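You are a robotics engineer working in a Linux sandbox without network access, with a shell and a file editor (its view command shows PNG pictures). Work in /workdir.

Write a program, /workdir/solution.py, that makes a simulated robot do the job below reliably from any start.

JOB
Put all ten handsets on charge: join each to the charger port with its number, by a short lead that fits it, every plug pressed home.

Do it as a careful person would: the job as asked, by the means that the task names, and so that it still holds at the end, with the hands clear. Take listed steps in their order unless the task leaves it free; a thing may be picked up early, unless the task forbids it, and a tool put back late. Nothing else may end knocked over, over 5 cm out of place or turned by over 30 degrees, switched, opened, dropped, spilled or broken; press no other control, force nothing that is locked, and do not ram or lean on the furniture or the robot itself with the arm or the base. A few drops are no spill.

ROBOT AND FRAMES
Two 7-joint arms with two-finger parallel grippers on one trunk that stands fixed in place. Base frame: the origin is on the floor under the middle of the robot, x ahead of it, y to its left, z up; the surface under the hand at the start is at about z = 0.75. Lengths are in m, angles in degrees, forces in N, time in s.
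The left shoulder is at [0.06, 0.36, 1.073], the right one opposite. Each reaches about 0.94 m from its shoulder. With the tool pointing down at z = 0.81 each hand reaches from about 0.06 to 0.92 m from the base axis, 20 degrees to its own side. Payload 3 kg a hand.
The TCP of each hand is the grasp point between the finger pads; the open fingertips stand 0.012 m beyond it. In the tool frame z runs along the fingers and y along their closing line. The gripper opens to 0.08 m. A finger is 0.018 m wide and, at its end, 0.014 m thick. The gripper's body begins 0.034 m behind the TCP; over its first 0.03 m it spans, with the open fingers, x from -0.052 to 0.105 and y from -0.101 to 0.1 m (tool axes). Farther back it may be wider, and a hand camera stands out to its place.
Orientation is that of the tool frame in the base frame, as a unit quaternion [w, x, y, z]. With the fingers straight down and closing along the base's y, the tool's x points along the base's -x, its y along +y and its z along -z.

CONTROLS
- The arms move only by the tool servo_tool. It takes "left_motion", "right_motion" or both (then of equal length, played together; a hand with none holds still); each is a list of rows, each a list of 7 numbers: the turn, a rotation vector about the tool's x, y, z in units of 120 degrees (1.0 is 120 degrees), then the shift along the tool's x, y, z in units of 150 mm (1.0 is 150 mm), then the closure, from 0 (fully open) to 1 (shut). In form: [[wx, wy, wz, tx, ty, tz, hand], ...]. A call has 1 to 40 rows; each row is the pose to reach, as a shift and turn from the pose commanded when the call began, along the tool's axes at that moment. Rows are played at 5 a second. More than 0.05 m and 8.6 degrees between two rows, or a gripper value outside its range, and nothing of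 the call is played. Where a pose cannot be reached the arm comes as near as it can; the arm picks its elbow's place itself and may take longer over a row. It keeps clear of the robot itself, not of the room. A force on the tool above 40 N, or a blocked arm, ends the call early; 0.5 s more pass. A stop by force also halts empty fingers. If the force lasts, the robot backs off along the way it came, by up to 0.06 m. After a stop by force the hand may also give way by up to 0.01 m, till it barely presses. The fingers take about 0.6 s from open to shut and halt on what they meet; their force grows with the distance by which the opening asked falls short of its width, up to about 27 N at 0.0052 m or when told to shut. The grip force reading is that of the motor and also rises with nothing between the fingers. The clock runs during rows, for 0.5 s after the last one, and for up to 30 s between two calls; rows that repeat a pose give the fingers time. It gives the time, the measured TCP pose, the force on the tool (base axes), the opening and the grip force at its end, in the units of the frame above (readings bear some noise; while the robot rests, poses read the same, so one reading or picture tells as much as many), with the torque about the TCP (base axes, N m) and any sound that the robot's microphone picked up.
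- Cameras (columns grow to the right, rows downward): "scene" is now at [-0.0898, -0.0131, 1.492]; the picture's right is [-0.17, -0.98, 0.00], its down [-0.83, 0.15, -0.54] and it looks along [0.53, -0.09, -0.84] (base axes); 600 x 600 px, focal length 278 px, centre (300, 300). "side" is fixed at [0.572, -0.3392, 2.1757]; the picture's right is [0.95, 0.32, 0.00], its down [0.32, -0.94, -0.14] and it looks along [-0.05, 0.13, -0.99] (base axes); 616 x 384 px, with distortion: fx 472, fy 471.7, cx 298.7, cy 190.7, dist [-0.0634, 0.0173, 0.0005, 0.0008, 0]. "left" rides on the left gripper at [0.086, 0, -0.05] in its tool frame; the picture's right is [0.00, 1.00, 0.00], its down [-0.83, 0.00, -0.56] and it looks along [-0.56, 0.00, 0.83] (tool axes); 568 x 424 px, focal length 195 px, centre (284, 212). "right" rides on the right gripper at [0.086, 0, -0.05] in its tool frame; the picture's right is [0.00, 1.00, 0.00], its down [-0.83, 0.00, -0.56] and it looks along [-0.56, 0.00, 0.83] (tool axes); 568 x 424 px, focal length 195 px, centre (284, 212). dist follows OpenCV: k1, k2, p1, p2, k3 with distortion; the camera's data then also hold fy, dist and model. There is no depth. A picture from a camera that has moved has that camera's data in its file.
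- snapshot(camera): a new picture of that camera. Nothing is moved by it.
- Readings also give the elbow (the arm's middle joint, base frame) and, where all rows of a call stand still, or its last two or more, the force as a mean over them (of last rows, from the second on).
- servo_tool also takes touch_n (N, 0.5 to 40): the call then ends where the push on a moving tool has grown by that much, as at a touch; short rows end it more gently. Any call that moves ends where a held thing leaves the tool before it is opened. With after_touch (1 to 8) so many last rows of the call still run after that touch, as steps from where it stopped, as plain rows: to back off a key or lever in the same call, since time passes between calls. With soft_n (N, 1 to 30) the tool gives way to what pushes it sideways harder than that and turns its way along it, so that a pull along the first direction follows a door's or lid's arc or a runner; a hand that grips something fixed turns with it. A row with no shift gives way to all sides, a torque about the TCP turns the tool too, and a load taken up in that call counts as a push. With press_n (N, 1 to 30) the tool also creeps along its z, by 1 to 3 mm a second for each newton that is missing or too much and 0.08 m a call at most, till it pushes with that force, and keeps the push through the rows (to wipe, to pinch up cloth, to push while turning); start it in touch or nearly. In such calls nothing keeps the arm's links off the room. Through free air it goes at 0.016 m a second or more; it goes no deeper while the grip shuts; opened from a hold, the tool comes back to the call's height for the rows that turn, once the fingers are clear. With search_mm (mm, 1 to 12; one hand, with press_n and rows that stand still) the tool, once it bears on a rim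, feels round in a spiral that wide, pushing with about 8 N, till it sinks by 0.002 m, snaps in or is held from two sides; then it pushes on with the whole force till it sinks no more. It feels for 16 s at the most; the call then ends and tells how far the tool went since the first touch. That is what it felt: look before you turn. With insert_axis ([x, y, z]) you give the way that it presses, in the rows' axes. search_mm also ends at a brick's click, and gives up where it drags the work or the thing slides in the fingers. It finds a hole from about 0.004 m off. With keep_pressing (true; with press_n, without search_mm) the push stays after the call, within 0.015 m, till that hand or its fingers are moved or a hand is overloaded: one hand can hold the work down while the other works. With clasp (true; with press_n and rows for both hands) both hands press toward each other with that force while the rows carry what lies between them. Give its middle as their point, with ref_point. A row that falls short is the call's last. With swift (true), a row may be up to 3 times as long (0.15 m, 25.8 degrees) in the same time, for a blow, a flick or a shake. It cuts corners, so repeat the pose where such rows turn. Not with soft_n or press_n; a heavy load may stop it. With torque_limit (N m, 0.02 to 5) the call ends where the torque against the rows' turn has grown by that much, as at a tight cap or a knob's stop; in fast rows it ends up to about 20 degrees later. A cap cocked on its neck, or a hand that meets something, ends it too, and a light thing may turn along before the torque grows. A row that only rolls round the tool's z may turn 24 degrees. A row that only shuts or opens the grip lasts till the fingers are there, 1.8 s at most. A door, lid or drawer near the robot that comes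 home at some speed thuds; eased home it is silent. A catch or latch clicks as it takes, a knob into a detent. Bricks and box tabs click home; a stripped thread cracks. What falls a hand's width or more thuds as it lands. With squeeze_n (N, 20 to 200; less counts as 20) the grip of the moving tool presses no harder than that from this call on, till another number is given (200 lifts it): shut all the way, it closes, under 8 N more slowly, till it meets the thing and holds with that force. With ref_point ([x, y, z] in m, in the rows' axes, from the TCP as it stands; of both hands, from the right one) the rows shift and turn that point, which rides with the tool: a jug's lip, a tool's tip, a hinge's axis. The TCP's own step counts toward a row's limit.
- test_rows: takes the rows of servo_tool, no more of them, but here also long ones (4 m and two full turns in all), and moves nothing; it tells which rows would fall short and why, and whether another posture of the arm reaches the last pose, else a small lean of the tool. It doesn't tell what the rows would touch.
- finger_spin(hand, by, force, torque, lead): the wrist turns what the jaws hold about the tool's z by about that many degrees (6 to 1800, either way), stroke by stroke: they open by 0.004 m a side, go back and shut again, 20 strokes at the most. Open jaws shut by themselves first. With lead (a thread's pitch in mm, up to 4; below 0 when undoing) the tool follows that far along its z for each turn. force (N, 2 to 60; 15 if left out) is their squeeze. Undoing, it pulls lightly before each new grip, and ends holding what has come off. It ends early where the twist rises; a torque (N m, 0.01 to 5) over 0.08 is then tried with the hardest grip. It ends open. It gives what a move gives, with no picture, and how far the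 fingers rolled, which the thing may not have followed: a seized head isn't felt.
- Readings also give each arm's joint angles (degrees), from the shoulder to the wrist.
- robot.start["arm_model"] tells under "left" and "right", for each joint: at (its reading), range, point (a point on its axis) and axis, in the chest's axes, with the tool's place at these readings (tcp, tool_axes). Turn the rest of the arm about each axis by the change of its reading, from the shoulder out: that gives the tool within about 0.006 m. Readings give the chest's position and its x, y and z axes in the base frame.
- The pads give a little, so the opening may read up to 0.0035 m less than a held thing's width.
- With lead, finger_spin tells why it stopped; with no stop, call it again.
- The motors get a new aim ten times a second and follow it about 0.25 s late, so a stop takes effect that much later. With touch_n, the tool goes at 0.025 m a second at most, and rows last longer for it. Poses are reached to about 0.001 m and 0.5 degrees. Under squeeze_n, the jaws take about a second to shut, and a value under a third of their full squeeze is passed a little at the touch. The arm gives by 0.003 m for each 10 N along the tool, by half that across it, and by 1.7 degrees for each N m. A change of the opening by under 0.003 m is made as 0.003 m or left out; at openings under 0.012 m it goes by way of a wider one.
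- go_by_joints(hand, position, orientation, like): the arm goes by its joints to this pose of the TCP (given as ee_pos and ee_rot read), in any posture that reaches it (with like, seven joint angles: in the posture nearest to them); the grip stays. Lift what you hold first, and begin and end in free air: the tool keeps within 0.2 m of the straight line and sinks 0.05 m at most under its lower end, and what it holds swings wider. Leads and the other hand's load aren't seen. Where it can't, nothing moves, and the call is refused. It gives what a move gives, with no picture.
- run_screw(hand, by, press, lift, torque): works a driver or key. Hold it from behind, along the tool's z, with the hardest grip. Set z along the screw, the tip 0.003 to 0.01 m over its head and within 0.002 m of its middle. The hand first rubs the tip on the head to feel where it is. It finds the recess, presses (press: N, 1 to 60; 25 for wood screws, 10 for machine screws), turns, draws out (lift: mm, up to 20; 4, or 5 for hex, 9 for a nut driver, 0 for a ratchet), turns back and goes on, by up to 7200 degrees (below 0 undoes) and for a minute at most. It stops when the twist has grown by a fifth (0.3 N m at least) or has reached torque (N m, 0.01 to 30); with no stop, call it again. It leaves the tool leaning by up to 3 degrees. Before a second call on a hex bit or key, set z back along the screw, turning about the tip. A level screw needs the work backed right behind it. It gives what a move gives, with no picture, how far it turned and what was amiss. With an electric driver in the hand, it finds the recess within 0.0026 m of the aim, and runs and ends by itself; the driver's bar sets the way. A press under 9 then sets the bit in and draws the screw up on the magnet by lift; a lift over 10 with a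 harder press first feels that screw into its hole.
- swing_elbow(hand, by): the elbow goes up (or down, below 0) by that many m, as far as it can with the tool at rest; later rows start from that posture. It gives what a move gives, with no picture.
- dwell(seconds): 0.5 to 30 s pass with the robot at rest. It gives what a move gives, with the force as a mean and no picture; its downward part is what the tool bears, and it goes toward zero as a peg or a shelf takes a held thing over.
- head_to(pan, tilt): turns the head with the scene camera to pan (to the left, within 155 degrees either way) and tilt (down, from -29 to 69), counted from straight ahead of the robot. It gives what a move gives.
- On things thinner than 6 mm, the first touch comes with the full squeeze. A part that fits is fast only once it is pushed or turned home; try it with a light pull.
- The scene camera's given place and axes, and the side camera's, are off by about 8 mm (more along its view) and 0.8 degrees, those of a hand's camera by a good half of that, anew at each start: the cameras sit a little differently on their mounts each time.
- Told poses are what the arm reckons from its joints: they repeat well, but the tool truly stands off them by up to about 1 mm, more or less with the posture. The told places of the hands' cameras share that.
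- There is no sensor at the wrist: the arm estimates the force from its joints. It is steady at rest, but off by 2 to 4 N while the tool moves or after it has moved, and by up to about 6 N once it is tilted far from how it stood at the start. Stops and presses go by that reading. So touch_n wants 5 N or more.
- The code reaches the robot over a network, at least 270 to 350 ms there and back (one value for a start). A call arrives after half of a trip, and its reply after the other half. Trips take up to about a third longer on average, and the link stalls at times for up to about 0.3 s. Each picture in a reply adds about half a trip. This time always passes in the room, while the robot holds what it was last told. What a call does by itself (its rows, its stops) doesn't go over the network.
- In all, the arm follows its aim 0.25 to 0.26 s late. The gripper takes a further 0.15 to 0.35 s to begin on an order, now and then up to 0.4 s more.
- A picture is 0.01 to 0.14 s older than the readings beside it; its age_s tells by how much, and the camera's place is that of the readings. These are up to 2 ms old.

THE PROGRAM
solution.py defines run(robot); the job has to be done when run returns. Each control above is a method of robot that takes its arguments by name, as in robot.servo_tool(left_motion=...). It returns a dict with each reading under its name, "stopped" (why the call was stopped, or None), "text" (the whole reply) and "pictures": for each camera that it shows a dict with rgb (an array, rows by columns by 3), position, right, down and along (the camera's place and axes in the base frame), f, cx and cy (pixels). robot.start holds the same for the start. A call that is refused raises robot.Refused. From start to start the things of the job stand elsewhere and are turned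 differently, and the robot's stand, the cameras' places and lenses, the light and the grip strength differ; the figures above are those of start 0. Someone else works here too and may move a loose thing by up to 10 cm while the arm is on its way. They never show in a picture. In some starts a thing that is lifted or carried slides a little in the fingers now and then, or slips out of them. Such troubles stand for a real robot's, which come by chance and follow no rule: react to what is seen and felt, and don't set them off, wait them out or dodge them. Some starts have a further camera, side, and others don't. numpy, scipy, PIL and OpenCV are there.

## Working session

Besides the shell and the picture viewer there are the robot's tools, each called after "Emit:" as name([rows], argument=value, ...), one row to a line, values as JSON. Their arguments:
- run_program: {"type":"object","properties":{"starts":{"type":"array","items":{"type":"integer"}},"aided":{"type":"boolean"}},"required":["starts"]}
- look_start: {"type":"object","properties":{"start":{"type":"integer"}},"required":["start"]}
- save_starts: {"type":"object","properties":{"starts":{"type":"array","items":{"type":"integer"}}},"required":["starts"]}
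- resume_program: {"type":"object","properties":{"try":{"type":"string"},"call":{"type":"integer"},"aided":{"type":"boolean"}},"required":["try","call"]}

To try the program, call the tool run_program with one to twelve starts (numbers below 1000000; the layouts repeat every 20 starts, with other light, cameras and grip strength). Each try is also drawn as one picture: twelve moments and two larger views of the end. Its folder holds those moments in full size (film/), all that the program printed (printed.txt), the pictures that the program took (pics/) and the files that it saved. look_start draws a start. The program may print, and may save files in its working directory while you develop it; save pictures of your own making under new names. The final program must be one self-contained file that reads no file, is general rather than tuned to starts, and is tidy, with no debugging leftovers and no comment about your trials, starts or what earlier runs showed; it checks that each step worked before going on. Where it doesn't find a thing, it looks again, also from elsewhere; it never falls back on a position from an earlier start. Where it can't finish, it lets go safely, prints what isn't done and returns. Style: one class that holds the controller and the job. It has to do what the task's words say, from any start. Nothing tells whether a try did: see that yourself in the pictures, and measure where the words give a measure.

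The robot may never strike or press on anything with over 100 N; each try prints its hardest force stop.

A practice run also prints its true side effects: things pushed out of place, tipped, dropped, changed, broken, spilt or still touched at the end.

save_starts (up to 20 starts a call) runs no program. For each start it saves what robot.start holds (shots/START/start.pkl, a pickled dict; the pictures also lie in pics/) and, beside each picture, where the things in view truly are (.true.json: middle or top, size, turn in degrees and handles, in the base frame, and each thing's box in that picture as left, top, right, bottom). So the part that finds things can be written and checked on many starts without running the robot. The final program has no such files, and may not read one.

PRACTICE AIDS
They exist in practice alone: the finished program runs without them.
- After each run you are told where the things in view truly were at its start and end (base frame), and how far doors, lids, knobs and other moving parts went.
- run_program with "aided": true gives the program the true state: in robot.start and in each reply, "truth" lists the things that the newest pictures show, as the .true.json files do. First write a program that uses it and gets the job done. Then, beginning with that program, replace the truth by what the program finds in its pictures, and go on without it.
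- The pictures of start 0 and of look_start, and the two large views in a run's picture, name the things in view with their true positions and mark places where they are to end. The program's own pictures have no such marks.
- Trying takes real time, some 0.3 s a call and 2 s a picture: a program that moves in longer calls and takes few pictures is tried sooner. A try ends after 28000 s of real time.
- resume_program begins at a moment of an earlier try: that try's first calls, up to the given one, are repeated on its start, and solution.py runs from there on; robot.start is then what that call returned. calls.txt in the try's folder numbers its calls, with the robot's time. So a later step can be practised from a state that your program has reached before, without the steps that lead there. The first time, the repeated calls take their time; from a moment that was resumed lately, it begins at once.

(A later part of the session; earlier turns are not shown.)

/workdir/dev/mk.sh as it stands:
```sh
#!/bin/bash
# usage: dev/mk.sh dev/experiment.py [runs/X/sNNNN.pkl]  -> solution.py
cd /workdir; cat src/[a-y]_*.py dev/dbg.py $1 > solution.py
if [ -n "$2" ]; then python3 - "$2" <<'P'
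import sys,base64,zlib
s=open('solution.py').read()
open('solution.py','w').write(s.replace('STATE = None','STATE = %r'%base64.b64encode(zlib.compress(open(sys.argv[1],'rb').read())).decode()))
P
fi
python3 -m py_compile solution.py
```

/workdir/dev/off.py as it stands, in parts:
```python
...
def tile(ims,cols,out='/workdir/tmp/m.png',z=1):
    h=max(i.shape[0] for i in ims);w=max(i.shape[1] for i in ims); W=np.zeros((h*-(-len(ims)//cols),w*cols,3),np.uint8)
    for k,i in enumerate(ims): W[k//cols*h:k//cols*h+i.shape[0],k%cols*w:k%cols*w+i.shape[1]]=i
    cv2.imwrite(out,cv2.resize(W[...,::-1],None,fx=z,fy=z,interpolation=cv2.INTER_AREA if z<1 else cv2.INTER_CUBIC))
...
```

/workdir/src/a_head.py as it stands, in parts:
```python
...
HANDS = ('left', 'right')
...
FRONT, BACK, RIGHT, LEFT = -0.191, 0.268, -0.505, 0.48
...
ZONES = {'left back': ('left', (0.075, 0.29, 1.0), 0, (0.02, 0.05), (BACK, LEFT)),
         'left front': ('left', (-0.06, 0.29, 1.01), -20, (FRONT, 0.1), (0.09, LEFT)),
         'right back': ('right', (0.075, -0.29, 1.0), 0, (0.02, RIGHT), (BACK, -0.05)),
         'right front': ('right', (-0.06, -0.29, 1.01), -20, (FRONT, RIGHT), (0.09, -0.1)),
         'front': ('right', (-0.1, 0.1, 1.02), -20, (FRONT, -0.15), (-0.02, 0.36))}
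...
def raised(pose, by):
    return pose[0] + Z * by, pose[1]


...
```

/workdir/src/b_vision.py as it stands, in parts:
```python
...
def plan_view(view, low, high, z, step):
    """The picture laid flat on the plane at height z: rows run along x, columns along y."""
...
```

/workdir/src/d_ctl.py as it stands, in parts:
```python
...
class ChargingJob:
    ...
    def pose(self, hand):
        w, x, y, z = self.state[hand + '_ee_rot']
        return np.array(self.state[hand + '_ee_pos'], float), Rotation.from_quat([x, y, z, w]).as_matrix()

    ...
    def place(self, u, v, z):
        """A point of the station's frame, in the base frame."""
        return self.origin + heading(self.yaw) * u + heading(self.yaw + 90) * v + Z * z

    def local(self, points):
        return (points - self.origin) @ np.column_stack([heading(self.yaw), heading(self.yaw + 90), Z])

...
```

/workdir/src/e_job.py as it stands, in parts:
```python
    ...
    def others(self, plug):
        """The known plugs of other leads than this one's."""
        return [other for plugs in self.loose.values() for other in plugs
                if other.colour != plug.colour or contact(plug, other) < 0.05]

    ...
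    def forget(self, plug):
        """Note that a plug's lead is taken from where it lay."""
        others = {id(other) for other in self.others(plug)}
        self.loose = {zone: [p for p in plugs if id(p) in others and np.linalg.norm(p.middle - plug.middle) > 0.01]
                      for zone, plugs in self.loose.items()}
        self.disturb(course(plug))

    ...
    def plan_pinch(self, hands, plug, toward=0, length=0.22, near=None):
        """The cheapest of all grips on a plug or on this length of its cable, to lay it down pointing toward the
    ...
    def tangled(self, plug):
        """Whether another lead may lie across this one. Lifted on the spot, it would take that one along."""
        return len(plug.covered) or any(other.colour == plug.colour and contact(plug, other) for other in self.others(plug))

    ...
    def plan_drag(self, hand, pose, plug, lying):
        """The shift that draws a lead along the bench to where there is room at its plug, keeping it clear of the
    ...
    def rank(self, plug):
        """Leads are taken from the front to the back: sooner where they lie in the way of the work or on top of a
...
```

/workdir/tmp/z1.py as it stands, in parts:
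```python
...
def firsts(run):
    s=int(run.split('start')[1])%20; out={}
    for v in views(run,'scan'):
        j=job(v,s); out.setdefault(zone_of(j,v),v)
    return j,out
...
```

```bash
cd /workdir && sed -n 1,330p src/e_job.py
```

```text
    # ------------------------------------------------------------ finding and taking plugs

    def plugs_in(self, view, low, high, shapes, least=0.6):
        """The plugs that a view shows on the bench between two corners (u, v)."""
        corners = np.array([self.place(u, v, 0) for u in (low[0], high[0]) for v in (low[1], high[1])])
        plan = plan_view(view, corners.min(0), corners.max(0), TABLE + 0.004, 0.001)
        points = self.local(plan.points.reshape(-1, 3))
        bench = (points[:, 0] > FRONT) & (points[:, 0] < BACK - 0.006) & (points[:, 1] > RIGHT + 0.006) & (points[:, 1] < LEFT)
        bench &= ~hidden(self.local(view.p), points, np.vstack([STATION, STANDING_PLUGS]))
        plan.seen &= bench.reshape(plan.seen.shape)
        if plan.seen.mean() < 0.05:
            return []
        mark_leads(plan)
        plugs = [plug for plug in find_plugs(plan, shapes) if plug.score > least + 0.09 * plug.on_edge]
        for plug in plugs:
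            points = covered(plug)
            u, v, _ = self.local(points).T
            plug.covered = points[(u < 0.01) | (abs(v - CORD) > 0.008)]
        return plugs

    def scan(self, zone, search=0):
        """Look at a zone of the bench; each further search looks from somewhere else."""
        hand, (u, v, z), lean, low, high = ZONES[zone]
        eye = self.place(u + (0, 0.02, -0.02)[search], v + (0, -0.06, 0.06)[search], z)
        self.opening[hand] = PINCH
        self.travel(hand, self.within_reach(hand, camera_pose(eye, 180, lean)))
        self.loose[zone] = self.plugs_in(self.look(hand), low, high, shapes_of(COLOURS))
        self.changed.discard(zone)
        return self.loose[zone]

    def others(self, plug):
        """The known plugs of other leads than this one's."""
        return [other for plugs in self.loose.values() for other in plugs
                if other.colour != plug.colour or contact(plug, other) < 0.05]

    def disturb(self, points):
        """Note that leads near these points may have been moved."""
        spots = self.local(points)[:, :2]
        self.changed |= {zone for zone, (*_, low, high) in ZONES.items()
                         if ((spots > np.array(low) - 0.02) & (spots < np.array(high) + 0.02)).all(1).any()}

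    def forget(self, plug):
        """Note that a plug's lead is taken from where it lay."""
        others = {id(other) for other in self.others(plug)}
        self.loose = {zone: [p for p in plugs if id(p) in others and np.linalg.norm(p.middle - plug.middle) > 0.01]
                      for zone, plugs in self.loose.items()}
        self.disturb(course(plug))

    def look_closely(self, hand, plug, grip):
        """Bring the hand over a grip and find its plug anew from there, if that shows from there."""
        self.tried.append((plug, grip.pose))
        self.opening[hand] = PINCH
        self.travel(hand, raised(grip.pose, 0.075))
        self.tried[-1] = plug, None
        view, spot = self.look(hand), self.local(plug.middle)[:2]
        plugs = self.plugs_in(view, spot - 0.16, spot + 0.16, shapes_of([plug.colour]), 0.5)
        plugs = [p for p in plugs if np.linalg.norm(p.middle - plug.middle) < 0.015]
        ends = plug.middle + np.outer([-0.03, 0.025], heading(plug.yaw))
        if not plugs and sample(view.clear, project(view, ends)).all():
            raise Setback('the plug is not where it was seen')
        return plugs[0] if plugs and plugs[0].score > 0.6 else plug

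    def strain(self, hand, pose):
        """0 for a pose that the arm takes with ease, more near a joint's end, infinite out of reach."""
        found = posture(self.arms[hand], pose)
        if found is None or gap(self.local(found[1][3:6]), WALLS) < 0.075:
            return np.inf
        q, limits = found[0], self.arms[hand].limits
        spare = np.minimum(q - limits[:, 0], limits[:, 1] - q) - [0, 0, 0, 5, 0, 0, 0]
        spare = min(spare.min(), q[3] - 22)
        return np.inf if spare < 3 else max(0, 12 - spare) / 10

    def crowding(self, pose, opening=PINCH):
        """0 where a hand has room, more near the station or a finished lead, infinite where it would strike."""
        p, R = pose
        body, fingers = (self.local(p + points @ R.T) for points in (HAND_POINTS, finger_points(opening)))
        fixed = np.vstack([STATION, WALLS])
        room = gap(body, fixed)
        if body[:, 2].min() < TABLE + 0.01 or room < 0.005 or gap(fingers, fixed) < 0.003:
            return np.inf
        done = [slot for slot in self.slots if slot.ends_in]
        plugs = [[[-0.01, slot.v - 0.006, 0], [0.01, slot.v + 0.006, 0.82]] for slot in done]
        plugs += [[[0.068, slot.v - 0.006, 0], [0.086, slot.v + 0.006, slot.socket[2] + 0.035]] for slot in done]
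        loops = [[[-0.012, slot.v - 0.03, 0], [0.09, slot.v + 0.03, 0.98]] for slot in done if slot.ends_in == 2]
        if gap(body, np.reshape(plugs, (-1, 2, 3))) < 0.003:
            return np.inf
        return max(0, 0.018 - room) / 0.006 + max(0, 0.025 - gap(body, np.reshape(loops, (-1, 2, 3)))) / 0.02

    def trouble(self, hand, pose, top, opening=PINCH):
        """How awkward it is to bring a hand straight down to pose from the height top; infinite where it can't."""
        cost = self.crowding(pose, opening)
        return cost + (cost < np.inf and max(self.strain(hand, at_height(pose, z)) for z in (pose[0][2], 0.87, top)))

    def misses(self, plug):
        return sum(np.linalg.norm(plug.middle - other.middle) < 0.015 for other, _ in self.tried)

    def misgiving(self, plug, grip):
        """The cost of what lies under the fingers, and of having tried this grip before."""
        p, R = grip.pose
        return clutter(plug.plan, grip) + 3 * sum(np.linalg.norm(p - pose[0]) < 0.008 and angle_between(R, pose[1]) < 7
                                                  for _, pose in self.tried if pose)

    def plan_pick(self, hand, plug, top):
        """The cost of the grip that a plug can be passed on from (the front of its body, camera ahead), and that grip."""
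        options = []
        for skew in (0, -12, 12, -24, 24):
            grip = pinch_at(plug.face + heading(plug.yaw + skew) * GRIP_AHEAD, plug.yaw, PLUGS[plug.kind][1] / 2, skew=skew)
            options.append((abs(skew) / 12 + self.misgiving(plug, grip) + self.trouble(hand, grip.pose, top), grip))
        return min(options, key=lambda option: option[0])

    def plan_pinch(self, hands, plug, toward=0, length=0.22, near=None):
        """The cheapest of all grips on a plug or on this length of its cable, to lay it down pointing toward the
        left (1) or right (-1): (cost, hand, grip). Only upright fingers hold a cable."""
        skews = [0, -20, 20, -40, 40]
        options = [((skew / 28) ** 2 + abs(lean) / 25 + lift / 0.002,
                    pinch_at(plug.middle, plug.yaw, PLUGS[plug.kind][1] / 2, side, skew, lean, lift))
                   for side, skew, lean, lift in grid([0, 180], skews + [-52, 52, -62, 62], [0, -12, 10, 18, -28], [0, 0.003])
                   if not lift or abs(lean) < 15 and plug.kind != 'white']
        options += [(4 + len(self.tried) + 0.05 * i + (skew / 28) ** 2 + abs(lean) / 5,
                     pinch_at(np.r_[plug.cable[i, :2], 0], plug.cable[i, 2] + 180, 0.0035, side, skew, lean))
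                    for i in range(3, min(len(plug.cable) - 2, int(length / CABLE_STEP)), 2)
                    for side, skew, lean in grid([0, 180], skews + [-55, 55, -69, 69], [0, -10, 10])]
        if near:
            options = [(cost + angle_between(near.pose[1], grip.pose[1]) / 45, grip) for cost, grip in options]
        best = np.inf, None, None
        for cost, grip in sorted(options, key=lambda option: option[0]):
            if cost >= best[0]:
                break
            cost += self.misgiving(plug, grip)
            for hand in hands:
                # Each wrist lays a lead down best with its camera toward its own side.
                total = cost + 1.5 * (SIDE[hand] * toward * heading(grip.side)[0] < 0)
                total += 0.3 * (SIDE[hand] * self.local(grip.pose[0])[1] < 0)
                if total < best[0]:
                    total += self.trouble(hand, grip.pose, CARRY, grip.opening)
                    best = min(best, (total, hand, grip), key=lambda option: option[0])
        return best

    def pinch(self, hand, plug, grip):
        """Lower the hand to a grip on the bench, and shut it."""
        pose = grip.pose
        self.tried[-1] = plug, pose
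        self.opening[hand] = grip.opening
        way = route(self.arms[hand], self.pose(hand), [], raised(pose, 0.075))
        if len(way) > 4:        # a long turn down here would sweep through the finished leads
            self.travel(hand, way[-1])
            way = []
        self.move({hand: way + [(*raised(pose, 0.02), 0.025)]})
        self.move({hand: [(*raised(pose, 0.003), 0.004), (*pose, 0.002)]}, touch_n=14)
        if np.linalg.norm(self.pose(hand)[0] - pose[0]) > 0.004:
            raise Setback('the fingers did not get down to the bench')
        if self.grip(hand, 0) < 0.0004:
            raise Setback('the fingers shut on nothing')

    def grasp(self, plug, toward, length=0.22):
        """Take hold of a plug or its cable in any way; gives the hand and its grip."""
        cost, hand, grip = self.plan_pinch(HANDS, plug, toward, length)
        if grip:
            seen = self.look_closely(hand, plug, grip)
            new_cost, _, new_grip = self.plan_pinch([hand], seen, toward, length, grip)
            if new_cost < cost + 3 or np.linalg.norm(seen.middle - plug.middle) > 0.004:
                plug, grip = seen, new_grip
        if grip is None:
            raise Setback('the lead cannot be reached as it lies')
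        self.pinch(hand, plug, grip)
        return hand, grip

    def pick(self, hand, plug, top):
        """Take a plug by the front of its body, ready to be passed on; False where a close look shows no room."""
        kind = plug.kind
        plug = self.look_closely(hand, plug, self.plan_pick(hand, plug, top)[1])
        cost, grip = self.plan_pick(hand, plug, top)
        if cost > 8:
            return False
        self.pinch(hand, plug, grip)
        (p, R), width = self.pose(hand), self.width(hand)
        height = PLUGS[kind][2 if by_edges(kind, width) else 1]
        face = np.array([R[:, 0] @ (plug.face - p), 0, p[2] - TABLE - height / 2])
        self.held[hand] = Thing(kind=kind, face=face, along=X, width=width)
        askew = kind == 'wide' and PLUGS[kind][2] + 0.0005 < width < PLUGS[kind][1] - 0.002
        if askew or not holds(kind, width):
            raise Setback('the plug does not lie squarely in the fingers')
        return True

    def check_hold(self, hand):
        if abs(self.width(hand) - self.held[hand].width) > 0.0015:
            raise Setback('the plug has slipped')

    # ------------------------------------------------------------ carrying leads

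    def drawing_way(self, hand):
        """The rising way that draws a lead out from under another, as far as the arm can follow it: beside the
        station outward and forward, before it toward the middle."""
        p, R = self.pose(hand)
        u, v, z = self.local(p)
        lane = np.sign(v) * np.clip(abs(v), 0.31, 0.38)
        beside = u > 0.03 or u > -0.06 and abs(v) > 0.22
        corners = np.array([(u, v), (u, lane), (min(u, -0.04), lane)] if beside else [(u, v), (STRIP, 0.8 * v), (STRIP, -v)])
        gone = np.r_[0, np.cumsum(np.linalg.norm(np.diff(corners, axis=0), axis=1))]
        poses = [(self.place(*(np.interp(s, gone, column) for column in corners.T), z + 0.035 + 0.9 * s), R)
                 for s in np.arange(0.03, 0.28, 0.03)]
        return list(takewhile(lambda pose: self.strain(hand, pose) < 0.8, poses))

    def tangled(self, plug):
        """Whether another lead may lie across this one. Lifted on the spot, it would take that one along."""
        return len(plug.covered) or any(other.colour == plug.colour and contact(plug, other) for other in self.others(plug))

    def carry_to_front(self, hand, pose, tangled=False):
        """Lift a lead and bring it round the station to a pose in front."""
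        arm = self.arms[hand]
        way = [(*raised(self.pose(hand), 0.035), 0.015), *(self.drawing_way(hand) if tangled else [])]
        u, v, _ = self.local(way[-1][0])
        start, via = at_height(way[-1], CARRY), []
        if u > -0.06:
            aside = max(np.sign(v) * max(abs(v), 0.29), RIGHT + 0.14)
            start, via = (self.place(min(u, BACK - 0.14), aside, CARRY), start[1]), [self.place(STRIP, aside, CARRY)]
        way.append((*at_height(way[-1], max(way[-1][0][2], 0.99)), 0.035))
        for p, R in [start, *route(arm, start, via, pose, 0.035)]:
            # The arm folds up too tightly unless it passes high before its own shoulder.
            arch = min(0.41 - np.linalg.norm((p - arm.points[0])[:2]), np.linalg.norm(p - pose[0]))
            way.append((p + Z * np.clip(arch, 0, 0.08), R, 0.04))
        self.move({hand: way})
        self.raise_elbow(hand)

    def plan_laying(self, hand, grip, spots, lying, rise, picker=None):
        """Where a hand begins and ends laying a lead down: at the cheapest of the spots (cost, point, heading) that
        is clear of the points lying there and that the picker can get at, from so far over and beside it."""
        options = [(cost + max(0, 0.06 - distances(point[None], lying)[0]) / 0.01 + abs(lean - grip.lean) / 30,
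                    point, yaw, lean) for cost, point, yaw in spots for lean in sorted({0, grip.lean})]
        best = np.inf, None, None
        for cost, point, yaw, lean in sorted(options, key=lambda option: option[0]):
            if cost >= best[0]:
                break
            end = raised(pinch_pose(point, yaw + grip.side, lean), 0.002 + grip.lift + 0.00035 * abs(lean - grip.lean))
            start = min(((end[0] + rise, tool(yaw + grip.side + turn, lean)) for turn in (0, -25, 25)),
                        key=lambda pose: self.strain(hand, pose))
            cost += self.trouble(hand, end, 0.8) + self.strain(hand, start)
            cost += min(3, self.strain(hand, (end[0] + rise / 2, end[1])))
            if picker:
                cost += min(8, self.trouble(picker, pinch_pose(point + heading(yaw) * 0.02, yaw, 0), CARRY))
            best = min(best, (cost, start, end), key=lambda option: option[0])
        if best[1] is None:
            raise Setback('there is no place to lay the lead')
        return best[1:]

    def lay_down(self, hand, end):
        self.move({hand: route(self.arms[hand], self.pose(hand), [], raised(end, 0.02), 0.03)})
        with suppress(Setback):     # the lead may meet the bench early
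            self.move({hand: [(*end, 0.005)]}, touch_n=14)
        self.grip(hand, self.width(hand) + 0.013)

    def plan_drag(self, hand, pose, plug, lying):
        """The shift that draws a lead along the bench to where there is room at its plug, keeping it clear of the
        points lying there, of the station and of the bench's edge."""
        def cost(shift):
            swept = np.vstack([course(plug)[::2] + shift * share for share in (0.4, 0.7, 1, 1)])
            u, v, z = self.local(swept).T
            return (max(0, gap(self.local(plug.middle[None] + shift), ROOMY)) / 0.02 + np.linalg.norm(shift) / 0.15
                    + (distances(swept, lying) < 0.015).sum() / 5 + 8 * (gap(np.c_[u, v, z], STATION) < 0.004)
                    + max(0, FRONT + 0.03 - u.min(), v.max() - LEFT) / 0.008)

        def trouble(shift):
            poses = [(pose[0] + shift * share, pose[1]) for share in (0.25, 0.5, 0.75, 1)]
            return max(self.crowding(p, 0.016) for p in poses) / 2 + 2 * max(self.strain(hand, p) for p in poses[1::2])

        shifts = grid(np.arange(-0.2, 0.16, 0.025), np.arange(-0.2, 0.21, 0.025), [0])
        _, best = cheapest([(cost(shift), shift) for shift in shifts if 0.045 < np.linalg.norm(shift) < 0.22], trouble)
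        if best is None:
            raise Setback('there is no room to draw the lead out')
        return best[0]

    def fetch(self, plug, picker):
        """Bring a lead to the front of the station and lay it along the charger, the wide plug toward the picker's
        side. A lead that can only be had by its cable is just drawn some way along the bench."""
        wide = plug.kind == 'wide'
        toward = SIDE[picker] if wide else -np.sign(self.local(plug.middle)[1])
        hand, grip = self.grasp(plug, toward)
        lying, tangled = np.vstack([np.zeros((0, 3)), *map(course, self.others(plug))]), self.tangled(plug)
        self.forget(plug)
        if self.width(hand) < 0.0045:
            p, R = raised(self.pose(hand), 0.02)
            shift = self.plan_drag(hand, (p, R), plug, lying)
            self.move({hand: [(p, R, 0.01), (p + shift, R, 0.025), (p + shift - Z * 0.012, R)]}, strict=False)
            self.grip(hand, 0.016)
            point = plug.middle + shift
            self.disturb(course(plug) + shift)
        else:
            spots = [(abs(turn) / 50 + abs(v - toward * (0.05 if wide else 0.15)) / 0.3,
                      self.place(-0.125, v, 0), self.yaw + toward * (95 + turn))
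                     for v, turn in grid(np.arange(-0.17, 0.3, 0.025), [0, 20, -25]) if v - toward * 0.3 < LEFT]
            rise = self.place(0.025, -toward * 0.2, CARRY - 0.045 - TABLE) - self.origin
            start, end = self.plan_laying(hand, grip, spots, lying, rise, wide and picker)
            self.carry_to_front(hand, start, tangled)
            self.lay_down(hand, end)
            far_end = end[0] - heading(self.yaw + 90) * toward * 0.25
            point = self.place(STRIP, 0.1, 0) if wide else far_end
            self.disturb(np.array([end[0], far_end]))
        spot = self.local(point)[:2]
        self.scan(min(ZONES, key=lambda zone: np.linalg.norm(spot - np.mean(ZONES[zone][3:], 0))))

    def take_lead(self, hand, colour):
        """End with the wide plug of a lead of this colour in the hand; gives whether that lay tangled.
        On edge, the two plugs of a lead look much alike, so such a plug is first laid down anew."""
        for fetches in range(8):
            plug = self.choose_plug(colour)
            ready = plug.kind == 'wide' and (fetches > 1 or not plug.on_edge)
            if ready and self.plan_pick(hand, plug, CARRY)[0] < 3 + 0.5 * fetches and self.pick(hand, plug, CARRY):
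                tangled = self.tangled(plug)
                self.forget(plug)
                return tangled
            self.fetch(plug, hand)
        raise Setback('no lead could be laid ready')

    def rank(self, plug):
        """Leads are taken from the front to the back: sooner where they lie in the way of the work or on top of a
        black lead, which is wanted early, and later where they lie under another or were tried in vain."""
        u, v, _ = self.local(course(plug)).T
        before, beside = ((u < -0.02) & (abs(v) < 0.17)).any(), u[1] < -0.02 and v[1] > 0
        on_black = any(other.colour == 'black' and (distances(other.covered, course(plug)) < 0.005).any()
                       for other in self.others(plug))
        unready = plug.kind != 'wide' or plug.on_edge
        small_ones = sum(other.kind != 'wide' for other, _ in self.tried)
        return (u[1] - max(0.7 * before, 0.15 * beside, 0.3 * on_black) + 0.5 * (len(plug.covered) > 0)
                + (0.25 if before else 0.8) * unready + 0.3 * max(0, self.misses(plug) - 1)
                + 0.9 * small_ones * (plug.kind != 'wide'))

    def choose_plug(self, colour):
        """A plug of this colour that a hand can get at, from a fresh look."""
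        for search in range(3):
```

```bash
cd /workdir && sed -n 331,640p src/e_job.py; cat src/z_run.py; cat dev/off.py; cat tmp/z2.py; cat tmp/z4.py
```

```text
            for _ in range(len(ZONES) + 1):
                seen = [(self.rank(plug), zone, plug) for zone, plugs in self.loose.items() for plug in plugs
                        if plug.colour == colour]
                seen += [(0.3 if zone in self.loose and zone != 'front' else -1, zone, None)
                         for zone in ZONES if zone in self.changed]
                for _, zone, plug in sorted(seen, key=lambda entry: entry[0]):
                    if zone in self.changed:
                        self.scan(zone, search)
                        break
                    if self.plan_pinch(HANDS, plug)[0] < 15 + 5 * search:
                        return plug
                else:
                    break
            self.loose, self.changed = {}, set(ZONES)
        raise Setback(f'no loose {colour} lead was found')

    # ------------------------------------------------------------ plugging in

    def plan_meeting(self, giver, options):
        """The giver's pose for the cheapest of the options (cost, place, heading and downward slope of its plug)."""
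        held, taker, best = self.held[giver], OTHER[giver], (np.inf, None)
        for cost, point, yaw, slope in sorted(options, key=lambda option: option[0]):
            if cost >= best[0]:
                break
            R = tool(yaw, slope)
            pose = point - R @ held.face, R
            approach = taking_way(pose, held)
            for hand, near in ((taker, approach[-1][:2]), (taker, approach[0]), (giver, pose)):
                cost += self.crowding(near) + 3 * self.strain(hand, near) if cost < best[0] else 0
            best = min(best, (cost, pose), key=lambda option: option[0])
        if best[1] is None:
            raise Setback('the hands have no room to meet')
        return best[1]

    def hand_over(self, giver):
        """Pass the plug to the other hand, whose fingers then lie along it."""
        taker, held = OTHER[giver], self.held[giver]
        self.check_hold(giver)
        waiting, *approach, last = taking_way(self.pose(giver), held)
        self.opening[taker] = PINCH
        self.swing_to(taker, self.within_reach(taker, at_height(waiting, max(waiting[0][2], HIGH))))
        self.move({taker: [waiting, *approach]})
        self.move({taker: [last]}, touch_n=10)
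        self.check_hold(giver)
        width = self.grip(taker, 0)
        if not holds(held.kind, width) or held.kind == 'wide' and by_edges('wide', width):
            raise Setback('the plug was not taken over')
        (p, R), (q, S) = self.pose(giver), self.pose(taker)
        self.held[taker] = Thing(kind=held.kind, face=S.T @ (p + R @ held.face - q) * [1, 0, 1],
                                 along=unit(S.T @ R[:, 0] * [1, 0, 1]), width=width)
        self.held[giver], self.tried = None, []
        self.grip(giver, PINCH)
        away = p + R @ [0.025, 0, -0.06], R
        self.move({giver: [(p + R @ [0.015, 0, -0.01], R, 0.015), away, raised(away, 0.08)]}, strict=False)
        self.check_hold(taker)
        self.park(giver)

    def press(self, hand, poses, **how):
        """Press the held plug straight down through these poses; gives how far a search let it sink."""
        reply = self.call('servo_tool', **{hand + '_motion': [self.row(hand, *pose) for pose in poses]},
                          insert_axis=(-self.pose(hand)[1][2]).tolist(), **how)
        if not reply['stopped']:        # the hand's aim still lies below it, by as much as the arm gave
            self.move({hand: [raised(self.pose(hand), 0.0004 * self.state[hand + '_force'][2])]})
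        went = re.search(r'first touch.*\[.*,(.*)\]', reply['text'])
        return -float(went.group(1)) if went else 0.0

    def press_home(self, hand, hole, yaw):
        """Feel the held plug into the hole under it and press it till it snaps. One that jams on the way has slipped
        round between the pads: where the hole was felt tells how far, and it is rocked about that lean.
        Where no hole is felt, the next attempt allows for another slip or twist."""
        held, snaps = self.held[hand], self.snaps
        tip, guesses = PLUGS[held.kind][3], list(ATTEMPTS[held.kind])
        for attempt in range(len(guesses) + 1):
            slip, twist = guesses.pop(0) if guesses else (0, 0)
            self.check_hold(hand)
            seated = upright(held, hole, self.yaw + yaw + twist, slip)
            self.move({hand: [(*raised(seated, tip + 0.005), 0.006)]})
            sunk = self.press(hand, [self.pose(hand)] * 10, press_n=10 if attempt else 20, search_mm=5)
            p, R = self.pose(hand)
            off = seated[0] - p
            if self.snaps == snaps and sunk > 0.0015 and off[2] < 0.007 and abs(off @ R[:, 1]) < 0.0045:
                felt = np.clip(np.degrees(off @ heading(self.yaw + yaw) / TIP_LEVER), -14, 14)
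                leans = np.r_[0, felt / 2, felt + 6 * np.sin(np.linspace(0, 2 * np.pi, 13))]
                self.press(hand, [turned((p, R), hole, R[:, 1], -lean) for lean in leans], press_n=22)
                if abs(felt) > 4 and abs(slip + felt) < 26:
                    guesses.insert(0, (slip + felt, twist))
            if self.snaps > snaps:
                return
            self.move({hand: [(*at_height(self.pose(hand), seated[0][2] + tip + 0.012), 0.005)]})
        raise Setback('the plug did not go home')

    def let_go(self, hand, back):
        """Open the fingers round a seated plug, draw them back from its cable by so much, and lift them away."""
        self.held[hand] = None
        self.grip(hand, 0.026)
        p, R = self.pose(hand)
        p = p - R[:, 0] * back
        clear = min([(p - R[:, 2] * 0.14, R), (p + Z * 0.14, R)], key=lambda pose: self.strain(hand, pose) > 0.6)
        self.move({hand: [(p - R[:, 2] * 0.003, R, 0.01), (p - R[:, 2] * 0.04, R, 0.012), (*clear, 0.03)]}, strict=False)

    def trailing_way(self, hand, slot, held, u=-0.09):
        """The poses by which a hand trails its lead along the bench, from u, and brings the wide plug over a port."""
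        way = [min((upright(held, self.place(du, slot.v + dv, z), self.yaw + 180, slip) for slip in (0, -10, -20)),
                   key=lambda pose: self.strain(hand, pose))
               for du, dv, z in ((u, 0.16, 1.03), (u / 2 - 0.02, 0.085, 0.925), (-0.04, 0.01, 0.82))]
        return way + [upright(held, slot.port + Z * 0.02, self.yaw + 180)]

    def taker(self, slot):
        """The hand that brings a wide plug to this slot's port: the left one, unless that is a strain on it."""
        def effort(hand):
            way = [min(3, self.strain(hand, pose)) for pose in self.trailing_way(hand, slot, wide_hold())]
            return 2 * self.strain(hand, upright(wide_hold(), slot.port, self.yaw + 180)) + np.mean(way)

        return min(HANDS, key=lambda hand: effort(hand) + 0.3 * (hand == 'right'))

    def seat_wide(self, hand, slot, u=-0.09):
        """Trail the held lead along the bench, from u, and press its wide plug into the port."""
        start, *trail, over = self.trailing_way(hand, slot, self.held[hand], u)
        self.move({hand: route(self.arms[hand], self.pose(hand), [], start, 0.03)})
        self.raise_elbow(hand)
        self.move({hand: [(*pose, 0.025) for pose in trail] + [(*over, 0.015)]})
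        self.press_home(hand, slot.port, 180)
        slot.ends_in = 1
        self.let_go(hand, 0)

    def plug_in_wide(self, slot):
        giver = OTHER[self.taker(slot)]
        tangled, side = self.take_lead(giver, slot.colour), SIDE[giver]
        options = [(abs(u + 0.1) / 0.03 + abs(y) / 0.05, self.place(u, 0, CARRY - 0.03) * [1, 0, 1] + Y * side * y,
                    side * 90, 45) for u, y in grid([-0.125, -0.1, -0.075], [0.06, 0.03, 0, -0.03])]
        self.carry_to_front(giver, self.plan_meeting(giver, options), tangled)
        self.hand_over(giver)
        self.seat_wide(OTHER[giver], slot)

    def lay_anew(self, slot, u):
        """Pull the wide plug out again and put it back, so that the lead's free end comes to lie elsewhere.
        It takes a deep grip, or the pull draws the plug out of the fingers."""
        hand, held = self.taker(slot), wide_hold(0.005)
        p, R = upright(held, slot.port, self.yaw + 180)
        self.opening[hand] = 0.026
        self.travel(hand, self.within_reach(hand, (p - R[:, 2] * 0.12, R)))
        self.move({hand: [(p - R[:, 2] * 0.045, R, 0.025), (p, R, 0.005)]}, touch_n=14)
        held.width = self.grip(hand, 0)
        if not holds('wide', held.width) or by_edges('wide', held.width):
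            slot.ends_in = int(held.width > 0.0004)
            self.let_go(hand, 0)
            raise Setback('the wide plug was not caught')
        slot.ends_in, self.held[hand], self.tried = 0, held, []
        start, middle, *_ = self.trailing_way(hand, slot, held, u)
        self.move({hand: [(p + Z * 0.025, R, 0.004), (*middle, 0.02), (*raised(start, 0.06), 0.03)]})
        self.seat_wide(hand, slot, u)

    def lay_out(self, slot, plug):
        """Move the free end of a lead in its port to a clear spot where it can be picked up."""
        marked = plug.plan.points[::3, ::3][plug.plan.marks[::3, ::3, 2] > 0.7]
        lying = marked[distances(marked, course(plug)) > 0.012]
        spots = [(abs(u + 0.115) / 0.05 + abs(v - 0.12) / 0.08 + abs(yaw - 105) / 50, self.place(u, slot.v + v, 0), self.yaw + yaw)
                 for u, v, yaw in grid([-0.15, -0.125, -0.1, -0.075], [0.04, 0.08, 0.12, 0.16], [85, 105, 130])
                 if np.hypot(u, v) < 0.185]
        hand, grip = self.grasp(plug, 1, 0.04)
        start, end = self.plan_laying(hand, grip, spots, lying, Z * 0.05, 'left')
        lifted = raised(self.pose(hand), 0.05)
        self.move({hand: [(*lifted, 0.015)] + route(self.arms[hand], lifted, [], start, 0.025)})
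        self.lay_down(hand, end)

    def find_free_end(self, slot):
        """The small plug of the lead in this slot's port, or None. Other leads may lie about there."""
        def doubt(plug):
            known = any(np.linalg.norm(plug.middle - p.middle) < 0.006 for plugs in self.loose.values() for p in plugs)
            loose = any((distances(course(plug), course(p)) < 0.004).sum() > 10 for p in seen if p.kind == 'wide')
            inward = (plug.face - slot.port) @ heading(plug.yaw) < 0
            return distances(slot.port[None], course(plug))[0] + 0.1 * inward + 0.15 * known + 0.3 * loose

        shapes = [(slot.colour, False, slot.colour), (slot.colour, True, slot.colour), ('wide', False, slot.colour)]
        for u, v in ((-0.12, 0.1), (-0.12, -0.03), (-0.1, 0.2)):
            self.opening['left'] = PINCH
            self.travel('left', self.within_reach('left', camera_pose(self.place(u, slot.v + v, 1.03), 180, -20)))
            seen = self.plugs_in(self.look('left'), (FRONT, slot.v - 0.25), (0.05, slot.v + 0.3), shapes)
            ends = [p for p in seen if p.kind != 'wide' and np.linalg.norm(p.face - slot.port) < 0.29 and doubt(p) < 0.25]
            if ends:
                return min(ends, key=lambda plug: doubt(plug) - 0.3 * plug.score)
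        return None

    def take_free_end(self, slot):
        for u in (None, None, -0.115, None, -0.065, None):
            plug = self.find_free_end(slot)
            if plug and self.plan_pick('left', plug, 0.9)[0] + 3 * self.misses(plug) < 6 and self.pick('left', plug, 0.9):
                return
            if plug and u is None and self.plan_pinch(HANDS, plug, 1, 0.04)[0] < 18:
                self.lay_out(slot, plug)
            else:
                self.lay_anew(slot, u or -0.09)
        raise Setback('the free end does not come to lie within reach')

    def meetings_near(self, slot):
        """Where a lead that is held by its port may change hands, with slack and its cable in line."""
        options = []
        for u, v, z, yaw, slope in grid([-0.12, -0.09, -0.06], [0.07, 0.1], [0.88, 0.91, 0.94], [90, 105, 120, 135], [45, 60]):
            span = np.linalg.norm([u, v, z - PORT_Z - 0.032] - tool(yaw, slope)[:, 0] * 0.032)
            askew = abs(np.degrees(np.arctan2(v, u)) - yaw)
            if span < 0.185:
                options.append((span / 0.03 + askew / 40 + slope / 30, self.place(u, slot.v + v, z), self.yaw + yaw, slope))
        return options

    def plug_in_small(self, slot):
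        self.take_free_end(slot)
        start = raised(self.pose('left'), 0.04)
        meeting = self.plan_meeting('left', self.meetings_near(slot))
        self.move({'left': [(*start, 0.015)] + route(self.arms['left'], start, [], meeting, 0.03)})
        self.hand_over('left')
        arm, held = self.arms['right'], self.held['right']
        yaw = 270 if slot.colour == 'white' and by_edges('white', held.width) else 180
        over = upright(held, self.place(-0.02, slot.v + 0.03, 0.945), self.yaw + max(yaw, 240))
        end = upright(held, np.r_[slot.socket[:2], 0.935], self.yaw + yaw)
        self.move({'right': route(arm, self.pose('right'), [], over, 0.03) + route(arm, over, [], end, 0.03)})
        self.press_home('right', slot.socket, yaw)
        slot.ends_in = 2
        self.let_go('right', 0.016)

    # ------------------------------------------------------------ the job

    def set_down(self, hand, slot):
        """Lay what the hand holds on the bench in front of the charger. A plug that points along the fingers is let
        go aslant, with the cable hanging from the lower side: it could catch on a finger otherwise."""
        arm, held, side = self.arms[hand], self.held[hand], SIDE[hand]
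        passed_on = held and held.along[2] > 0.5
        toward = 1 if slot.ends_in else -side if passed_on else side
        point = self.place(-0.125, slot.v + 0.12, 0) if slot.ends_in else self.place(STRIP, 0, 0) * X + Y * toward * 0.05
        ends = ([(point + Z * 0.82, tool(side * yaw, lean)) for lean in (45, 30, 15) for yaw in (90, 65)] if passed_on
                else [raised(pinch_pose(point, side * yaw, 0), 0.004) for yaw in (100, 130)])
        end = min(ends, key=lambda pose: self.strain(hand, pose))
        top = raised(end, 0.05) if slot.ends_in else at_height((end[0] - Y * toward * 0.18, end[1]), CARRY - 0.02)
        if passed_on or slot.ends_in:
            start = raised(self.pose(hand), 0.03)
            u, v, z = self.local(start[0])
            via = [self.place(-0.07, v + 0.04, max(z, 0.9))] if u > -0.04 else []
            self.move({hand: [(*start, 0.01)] + route(arm, start, via, top, 0.025)}, strict=False)
        else:
            self.carry_to_front(hand, top)
        self.lay_down(hand, end)
        self.grip(hand, OPEN if passed_on else PINCH)

    def recover(self, slot):
        """After a setback: put down what is held, and take both hands out of the way."""
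        for hand in sorted(HANDS, key=lambda hand: self.held[hand] is not None):
            with suppress(Setback):
                if self.opening[hand] == 0 and self.width(hand) > 0.001 and self.pose(hand)[0][2] > TABLE + 0.03:
                    if self.held[hand] or not self.held[OTHER[hand]]:
                        self.set_down(hand, slot)
            self.held[hand] = None
            with suppress(Setback):
                self.grip(hand, max(self.opening[hand], 0.026))
                p, R = self.pose(hand)
                if p[2] < 1.3:
                    self.move({hand: [(p - R[:, 2] * 0.09, R, 0.02)]}, strict=False)
            with suppress(Setback):
                self.park(hand)
        self.changed = set(ZONES)

    def order(self):
        """From the right, but each handset after the lower ones near it: its plug would be in the hand's way."""
        waiting, order = self.slots[::-1], []
        while waiting:
            order.append(next(slot for slot in waiting if not any(
                abs(other.number - slot.number) <= 2 and other.socket[2] < slot.socket[2] - 0.01 for other in waiting)))
            waiting = [slot for slot in waiting if slot is not order[-1]]
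        return order

    def connect(self, slot):
        for _ in range(6):
            try:
                if slot.ends_in == 0:
                    self.plug_in_wide(slot)
                if slot.ends_in == 1:
                    self.plug_in_small(slot)
                return
            except Setback as setback:
                print(f'handset {slot.number}: {setback}')
                self.recover(slot)

    def work(self):
        for _ in range(3):
            try:
                self.survey()
                break
            except Setback as setback:
                print(f'survey: {setback}')
        for _ in range(2):
            for slot in self.order():
                if slot.ends_in < 2:
                    self.connect(slot)
        for hand in HANDS:
            with suppress(Setback):
                self.park(hand)
        done = [slot.number for slot in self.slots if slot.ends_in == 2]
        missing = [number for number in range(1, COUNT + 1) if number not in done]
        print(f'Not on charge: handsets {missing}.' if missing else 'All handsets are on charge.')


def run(robot):
    ChargingJob(robot).work()
import pickle,glob,json,time,sys,os,copy,traceback
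exec(''.join(open(f).read() for f in sorted(glob.glob('/workdir/src/[a-y]_*.py')))+open('/workdir/dev/dbg.py').read())
np.set_printoptions(precision=4,suppress=True,linewidth=170)
def rundir(d):
    d=str(d); g=glob.glob(f'/workdir/runs/{d}') or sorted(glob.glob(f'/workdir/runs/{d.zfill(3)}_*')); return g[0]
def draw(plan,plugs,z=1.0):
    im=plan.rgb.copy(); im[~plan.seen]//=2; im=cv2.resize(im,None,fx=z,fy=z,interpolation=cv2.INTER_CUBIC)
    for p in plugs:
        L,w,t,tip=PLUGS[p.kind][:4]; h=(t if p.on_edge else w)/2+0.002
        o=np.array([[0,h],[tip+0.002,0],[0,-h],[-L,-h],[-L,h]])
        q=((placed(np.array([[*p.face[:2],p.yaw]]),o)[0]-plan.low)/plan.step+0.5)[:,::-1]*z-0.5
        col=(255,0,0) if p.kind=='wide' else (0,0,255)
        cv2.polylines(im,[np.round(q*8).astype(np.int32)],True,col,1,cv2.LINE_AA,3)
        for c in p.cable: cv2.circle(im,tuple(int(v) for v in (c[:2]-plan.low)[::-1]/plan.step*z),1,(0,200,0),-1)
        cv2.putText(im,'%d%s'%(p.score*100,'e' if p.on_edge else ''),tuple(int(v) for v in q[3]+[6,0]),0,0.4,col,1)
    return im
def pics(d):
    """call number -> picture file"""
    d=rundir(d); G=sorted(glob.glob(d+'/pics/*.png'),key=lambda g:int(os.path.basename(g).split('_')[0]))
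    N=[int(l.split()[0][1:]) for l in open(d+'/log.txt') if l.startswith('#') and ' snaps ' in l]
    return dict(zip(N,G[len(G)-len(N):]))
def views(d,tag=None,hand=None,n=None):
    out=[]; P=pics(d); d=rundir(d)
    for f in sorted(glob.glob(d+'/v*.pkl')):
        k=int(f[-8:-4])
        if n is not None and k not in np.atleast_1d(n): continue
        v=Thing(**pickle.load(open(f,'rb'))); v.n=k; v.run=d
        if (tag and v.tag not in tag.split()) or (hand and v.hand!=hand): continue
        v.file=P[k]; v.rgb=cv2.imread(v.file)[...,::-1].copy(); c=np.zeros(v.rgb.shape[:2],np.uint8); c[2:v.clear+2,2:-2]=1; v.clear=c
        out.append(v)
    return out
def job(v=None,start=0):
    j=ChargingJob(Thing(start=pickle.load(open(f'/workdir/shots/{start}/start.pkl','rb'))))
    if v is not None: j.origin,j.yaw=v.origin,v.yaw
    return j
def tile(ims,cols,out='/workdir/tmp/m.png',z=1):
    h=max(i.shape[0] for i in ims);w=max(i.shape[1] for i in ims); W=np.zeros((h*-(-len(ims)//cols),w*cols,3),np.uint8)
    for k,i in enumerate(ims): W[k//cols*h:k//cols*h+i.shape[0],k%cols*w:k%cols*w+i.shape[1]]=i
    cv2.imwrite(out,cv2.resize(W[...,::-1],None,fx=z,fy=z,interpolation=cv2.INTER_AREA if z<1 else cv2.INTER_CUBIC))
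def show(d,ns,cols=3,z=1,out='/workdir/tmp/m.png'):
    P=pics(d); ims=[]
    for n in (ns if not isinstance(ns,tuple) else [k for k in P if ns[0]<=k<=ns[1]]):
        im=cv2.imread(P[n])[...,::-1].copy()
        if im.shape[0]==600: im=cv2.resize(im[130:400,110:472],(568,424),interpolation=cv2.INTER_CUBIC)
        cv2.putText(im,'%d %s'%(n,P[n].split('_')[-1][:-4]),(4,16),0,0.55,(255,255,0),2); ims.append(im)
    tile(ims,cols,out,z)
src=open('/workdir/tmp/z1.py').read().split("if __name__")[0]; exec(src)
RUNS='021_start1 021_start4 021_start6 021_start8 021_start10 021_start11 021_start14 021_start15 021_start16 021_start17 021_start18 026_start13 026_start7 022_start2 019_start12 019_start3 019_start5 018_start0'.split()
D={}
for run in RUNS:
    j,V=firsts(run)
    D[run]=(j.origin,j.yaw,{z:j.plugs_in(v,*ZONES[z][3:],shapes_of(COLOURS)) for z,v in V.items()},{z:v.n for z,v in V.items()})
    print(run,{z:v.n for z,v in V.items()})
pickle.dump(D,open('/workdir/tmp/first_scans.pkl','wb'))
exec(open('/workdir/dev/off.py').read())
D=pickle.load(open('/workdir/tmp/first_scans.pkl','rb'))
for run,(o,yaw,Z_,N) in D.items():
    j=job(None,int(run.split('start')[1])); j.origin,j.yaw=o,yaw; seen=[]; out=[]
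    for z,P in Z_.items():
        for p in P:
            if p.kind!='wide' or any(np.linalg.norm(p.middle-q.middle)<0.01 for q in seen): continue
            seen.append(p); t=time.time()
            c,h,g=j.plan_pinch(HANDS,p,-1)
            j.misgiving=lambda *a:0; c0,h0,g0=j.plan_pinch(HANDS,p,-1,0); del j.misgiving
            u,v,_=j.local(p.middle)
            if c>3 : out.append('%s(%.2f,%.2f,%d) %s%.1f/%.1f'%(p.colour[0],u,v,p.yaw,'CABLE' if g and g.half<0.004 else '',c,c0))
    print(run[4:],'%.2f'%o[0],len(seen),'; '.join(out))
```

```bash
cd /workdir && dev/mk.sh dev/j4.py && cp -r src tmp/src_c8 && cat tmp/z1.py && (time python3 tmp/z2.py) 2>&1 | tail -30
```

```text
exec(open('/workdir/dev/off.py').read())
def zone_of(j,v):
    e=j.local(v.p); return min(ZONES,key=lambda z:np.linalg.norm(e[:2]-ZONES[z][1][:2]))
def firsts(run):
    s=int(run.split('start')[1])%20; out={}
    for v in views(run,'scan'):
        j=job(v,s); out.setdefault(zone_of(j,v),v)
    return j,out
def stitched(j,V,side):
    lo,hi=((FRONT-0.02,RIGHT),(BACK,-0.17)) if side=='right' else ((FRONT-0.02,0.13),(BACK,0.465))
    lo,hi=j.place(*lo,0),j.place(*hi,0); im=None
    for z in ('back','front'):
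        v=V.get(side+' '+z)
        if v is None: continue
        p=plan_view(v,lo,hi,0.754,0.001)
        if im is None: im=p.rgb*p.seen[...,None]
        else:
            m=p.seen&(j.local(p.points)[...,0]<0.05); im[m]=p.rgb[m]
    return np.zeros((478,335,3),np.uint8) if im is None else im[:478,:335].copy()
if __name__=='__main__':
    ims=[]
    for run in sys.argv[1:]:
        j,V=firsts(run)
        for side in ('right','left'):
            im=stitched(j,V,side); cv2.putText(im,'%s %s x%.2f y%.2f'%(run[9:],side[0],*j.origin[:2]),(4,14),0,0.5,(255,0,0),2); ims.append(im)
    tile(ims,6)
021_start1 {'right back': 31, 'right front': 34, 'front': 38, 'left front': 44, 'left back': 47}
021_start4 {'right back': 31, 'right front': 34, 'front': 38, 'left front': 44, 'left back': 47}
021_start6 {'right back': 31, 'right front': 34, 'front': 38, 'left front': 44, 'left back': 47}
021_start8 {'right back': 32, 'right front': 35, 'front': 38, 'left front': 44, 'left back': 47}
021_start10 {'right back': 31, 'right front': 34, 'front': 38, 'left front': 44, 'left back': 47}
021_start11 {'right back': 31, 'right front': 34, 'front': 38, 'left front': 44, 'left back': 47}
021_start14 {'right back': 31, 'right front': 34, 'front': 38, 'left front': 44, 'left back': 47}
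021_start15 {'right back': 32, 'right front': 35, 'front': 39, 'left front': 45, 'left back': 48}
021_start16 {'right back': 31, 'right front': 34, 'front': 38, 'left front': 44, 'left back': 47}
021_start17 {'right back': 31, 'right front': 34, 'front': 38, 'left front': 44, 'left back': 47}
021_start18 {'right back': 31, 'right front': 34, 'front': 38, 'left front': 44, 'left back': 47}
026_start13 {'front': 33, 'right front': 36, 'right back': 123, 'left front': 197, 'left back': 200}
026_start7 {'front': 32, 'left front': 38, 'left back': 41, 'right front': 137, 'right back': 574}
022_start2 {'front': 32, 'right front': 35, 'right back': 422, 'left front': 442, 'left back': 445}
019_start12 {'left front': 30, 'front': 36, 'right front': 39, 'left back': 167, 'right back': 172}
019_start3 {'front': 32, 'left front': 38, 'right front': 43, 'left back': 185, 'right back': 190}
019_start5 {'left front': 30, 'front': 36, 'right front': 39, 'left back': 180, 'right back': 185}
018_start0 {'right front': 28, 'front': 30, 'left front': 34, 'right back': 169, 'left back': 173}

real	3m29.672s
user	3m33.003s
sys	0m2.462s
```

```bash
cd /workdir && cat > tmp/z5.py <<'E'
exec(open('/workdir/tmp/z1.py').read().split("if __name__")[0])
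D=pickle.load(open('/workdir/tmp/first_scans.pkl','rb'))
ims=[]
for run in sys.argv[1:]:
    o,yaw,Z_,N=D[run]
    j,V=firsts(run); j.origin,j.yaw=o,yaw
    j.loose={z:list(P) for z,P in Z_.items()}; j.changed=set()
    lo,hi=j.place(FRONT-0.03,RIGHT,0),j.place(BACK,LEFT,0)
    im=None
    for z in ('right back','left back','right front','left front','front'):
        v=V.get(z)
        if v is None: continue
        p=plan_view(v,lo,hi,0.754,0.001)
        if im is None: im=np.zeros_like(p.rgb)
        L=j.local(p.points); a,b=ZONES[z][3:]
        m=p.seen&(L[...,0]>(a[0] if 'back' in z else -1))&(L[...,0]<(b[0] if 'back' in z else min(b[0],0.05)))&(L[...,1]>a[1])&(L[...,1]<b[1])
        if z=='front': m&=abs(L[...,1])<0.15
        im[m]=p.rgb[m]
    px=lambda q:tuple(int(x) for x in ((q[:2]-lo[:2])/0.001)[::-1])
    out=[]
    for k,col in enumerate('bwbwbwbwww'):
        colour={'b':'black','w':'white'}[col]
        seen=sorted([(j.rank(p),p) for P in j.loose.values() for p in P if p.colour==colour],key=lambda e:e[0])
        t=time.time()
        for r,p in seen:
            c,h,g=j.plan_pinch(HANDS,p)
            if c<15: break
        else:
            out.append('%d none'%(k+1)); continue
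        t1=time.time()-t
        txt='%d%s%s%s'%(k+1,'' if p.kind=='wide' else 's','T' if j.tangled(p) else '','C' if g.half<0.004 else '')
        lying=np.vstack([np.zeros((0,3)),*map(course,j.others(p))])
        t=time.time()
        if g.half<0.004:
            try:
                sh=j.plan_drag(h,raised(g.pose,0.02),p,lying); cv2.arrowedLine(im,px(g.pose[0]),px(g.pose[0]+sh),(255,0,255),1)
            except Setback as e: txt+='!'
        out.append('%s %.1f(%.1fs,%.1fs)'%(txt,c,t1,time.time()-t))
        for q in p.covered: cv2.circle(im,px(q),4,(0,255,0),1)
        cv2.putText(im,txt,px(p.middle+[0.0,0.012,0]),0,0.5,(255,0,0),2)
        j.forget(p); j.changed=set()
    print(run,' | '.join(out)); cv2.putText(im,run,(440,20),0,0.5,(255,255,0),1); ims.append(im)
tile(ims,2)
E
python3 tmp/z5.py 021_start4 021_start6 021_start11 021_start17 026_start13 021_start15
```

```text
021_start4 1T 0.3(0.1s,0.0s) | 2 0.3(0.1s,0.0s) | 3 2.7(0.4s,0.0s) | 4 0.0(0.1s,0.0s) | 5 0.0(0.1s,0.0s) | 6 0.5(0.2s,0.0s) | 7TC 8.9(1.4s,0.4s) | 8 0.0(0.2s,0.0s) | 9C 7.8(1.3s,0.4s) | 10s 0.3(0.1s,0.0s)
021_start6 1 0.3(0.2s,0.0s) | 2 0.0(0.2s,0.0s) | 3T 0.4(0.2s,0.0s) | 4 1.9(0.2s,0.0s) | 5 0.0(0.1s,0.0s) | 6C 4.7(0.4s,0.6s) | 7TC 5.0(0.7s,0.4s) | 8 4.2(1.0s,0.0s) | 9 0.0(0.1s,0.0s) | 10C 8.9(1.5s,0.2s)
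021_start11 1 3.5(2.0s,0.0s) | 2 0.0(0.0s,0.0s) | 3C 5.5(0.5s,1.2s) | 4s 0.0(0.0s,0.0s) | 5T 1.5(0.2s,0.0s) | 6 0.0(0.1s,0.0s) | 7TC 11.8(1.5s,0.9s) | 8 0.0(0.1s,0.0s) | 9 0.0(0.1s,0.0s) | 10C 5.5(0.7s,0.3s)
021_start17 1sT 2.3(0.4s,0.0s) | 2 0.0(0.2s,0.0s) | 3 0.0(0.2s,0.0s) | 4 0.0(0.2s,0.0s) | 5C 6.0(0.6s,0.2s) | 6 4.9(0.4s,0.0s) | 7TC 9.9(1.5s,0.3s) | 8 2.7(1.3s,0.0s) | 9T 0.0(0.1s,0.0s) | 10 0.6(0.1s,0.0s)
026_start13 1 2.2(0.6s,0.0s) | 2 0.0(0.1s,0.0s) | 3 0.0(0.2s,0.0s) | 4T 0.7(0.3s,0.0s) | 5 0.4(0.2s,0.0s) | 6 0.0(0.2s,0.0s) | 7 2.7(0.2s,0.0s) | 8 0.0(0.2s,0.0s) | 9 3.8(0.4s,0.0s) | 10s 0.0(0.1s,0.0s)
021_start15 1s 2.9(0.3s,0.0s) | 2 0.3(0.2s,0.0s) | 3 1.4(0.9s,0.0s) | 4 0.3(0.2s,0.0s) | 5 5.0(0.6s,0.0s) | 6 2.6(0.3s,0.0s) | 7T 0.1(0.1s,0.0s) | 8 0.7(0.3s,0.0s) | 9 0.0(0.1s,0.0s) | 10 0.4(0.2s,0.0s)
```

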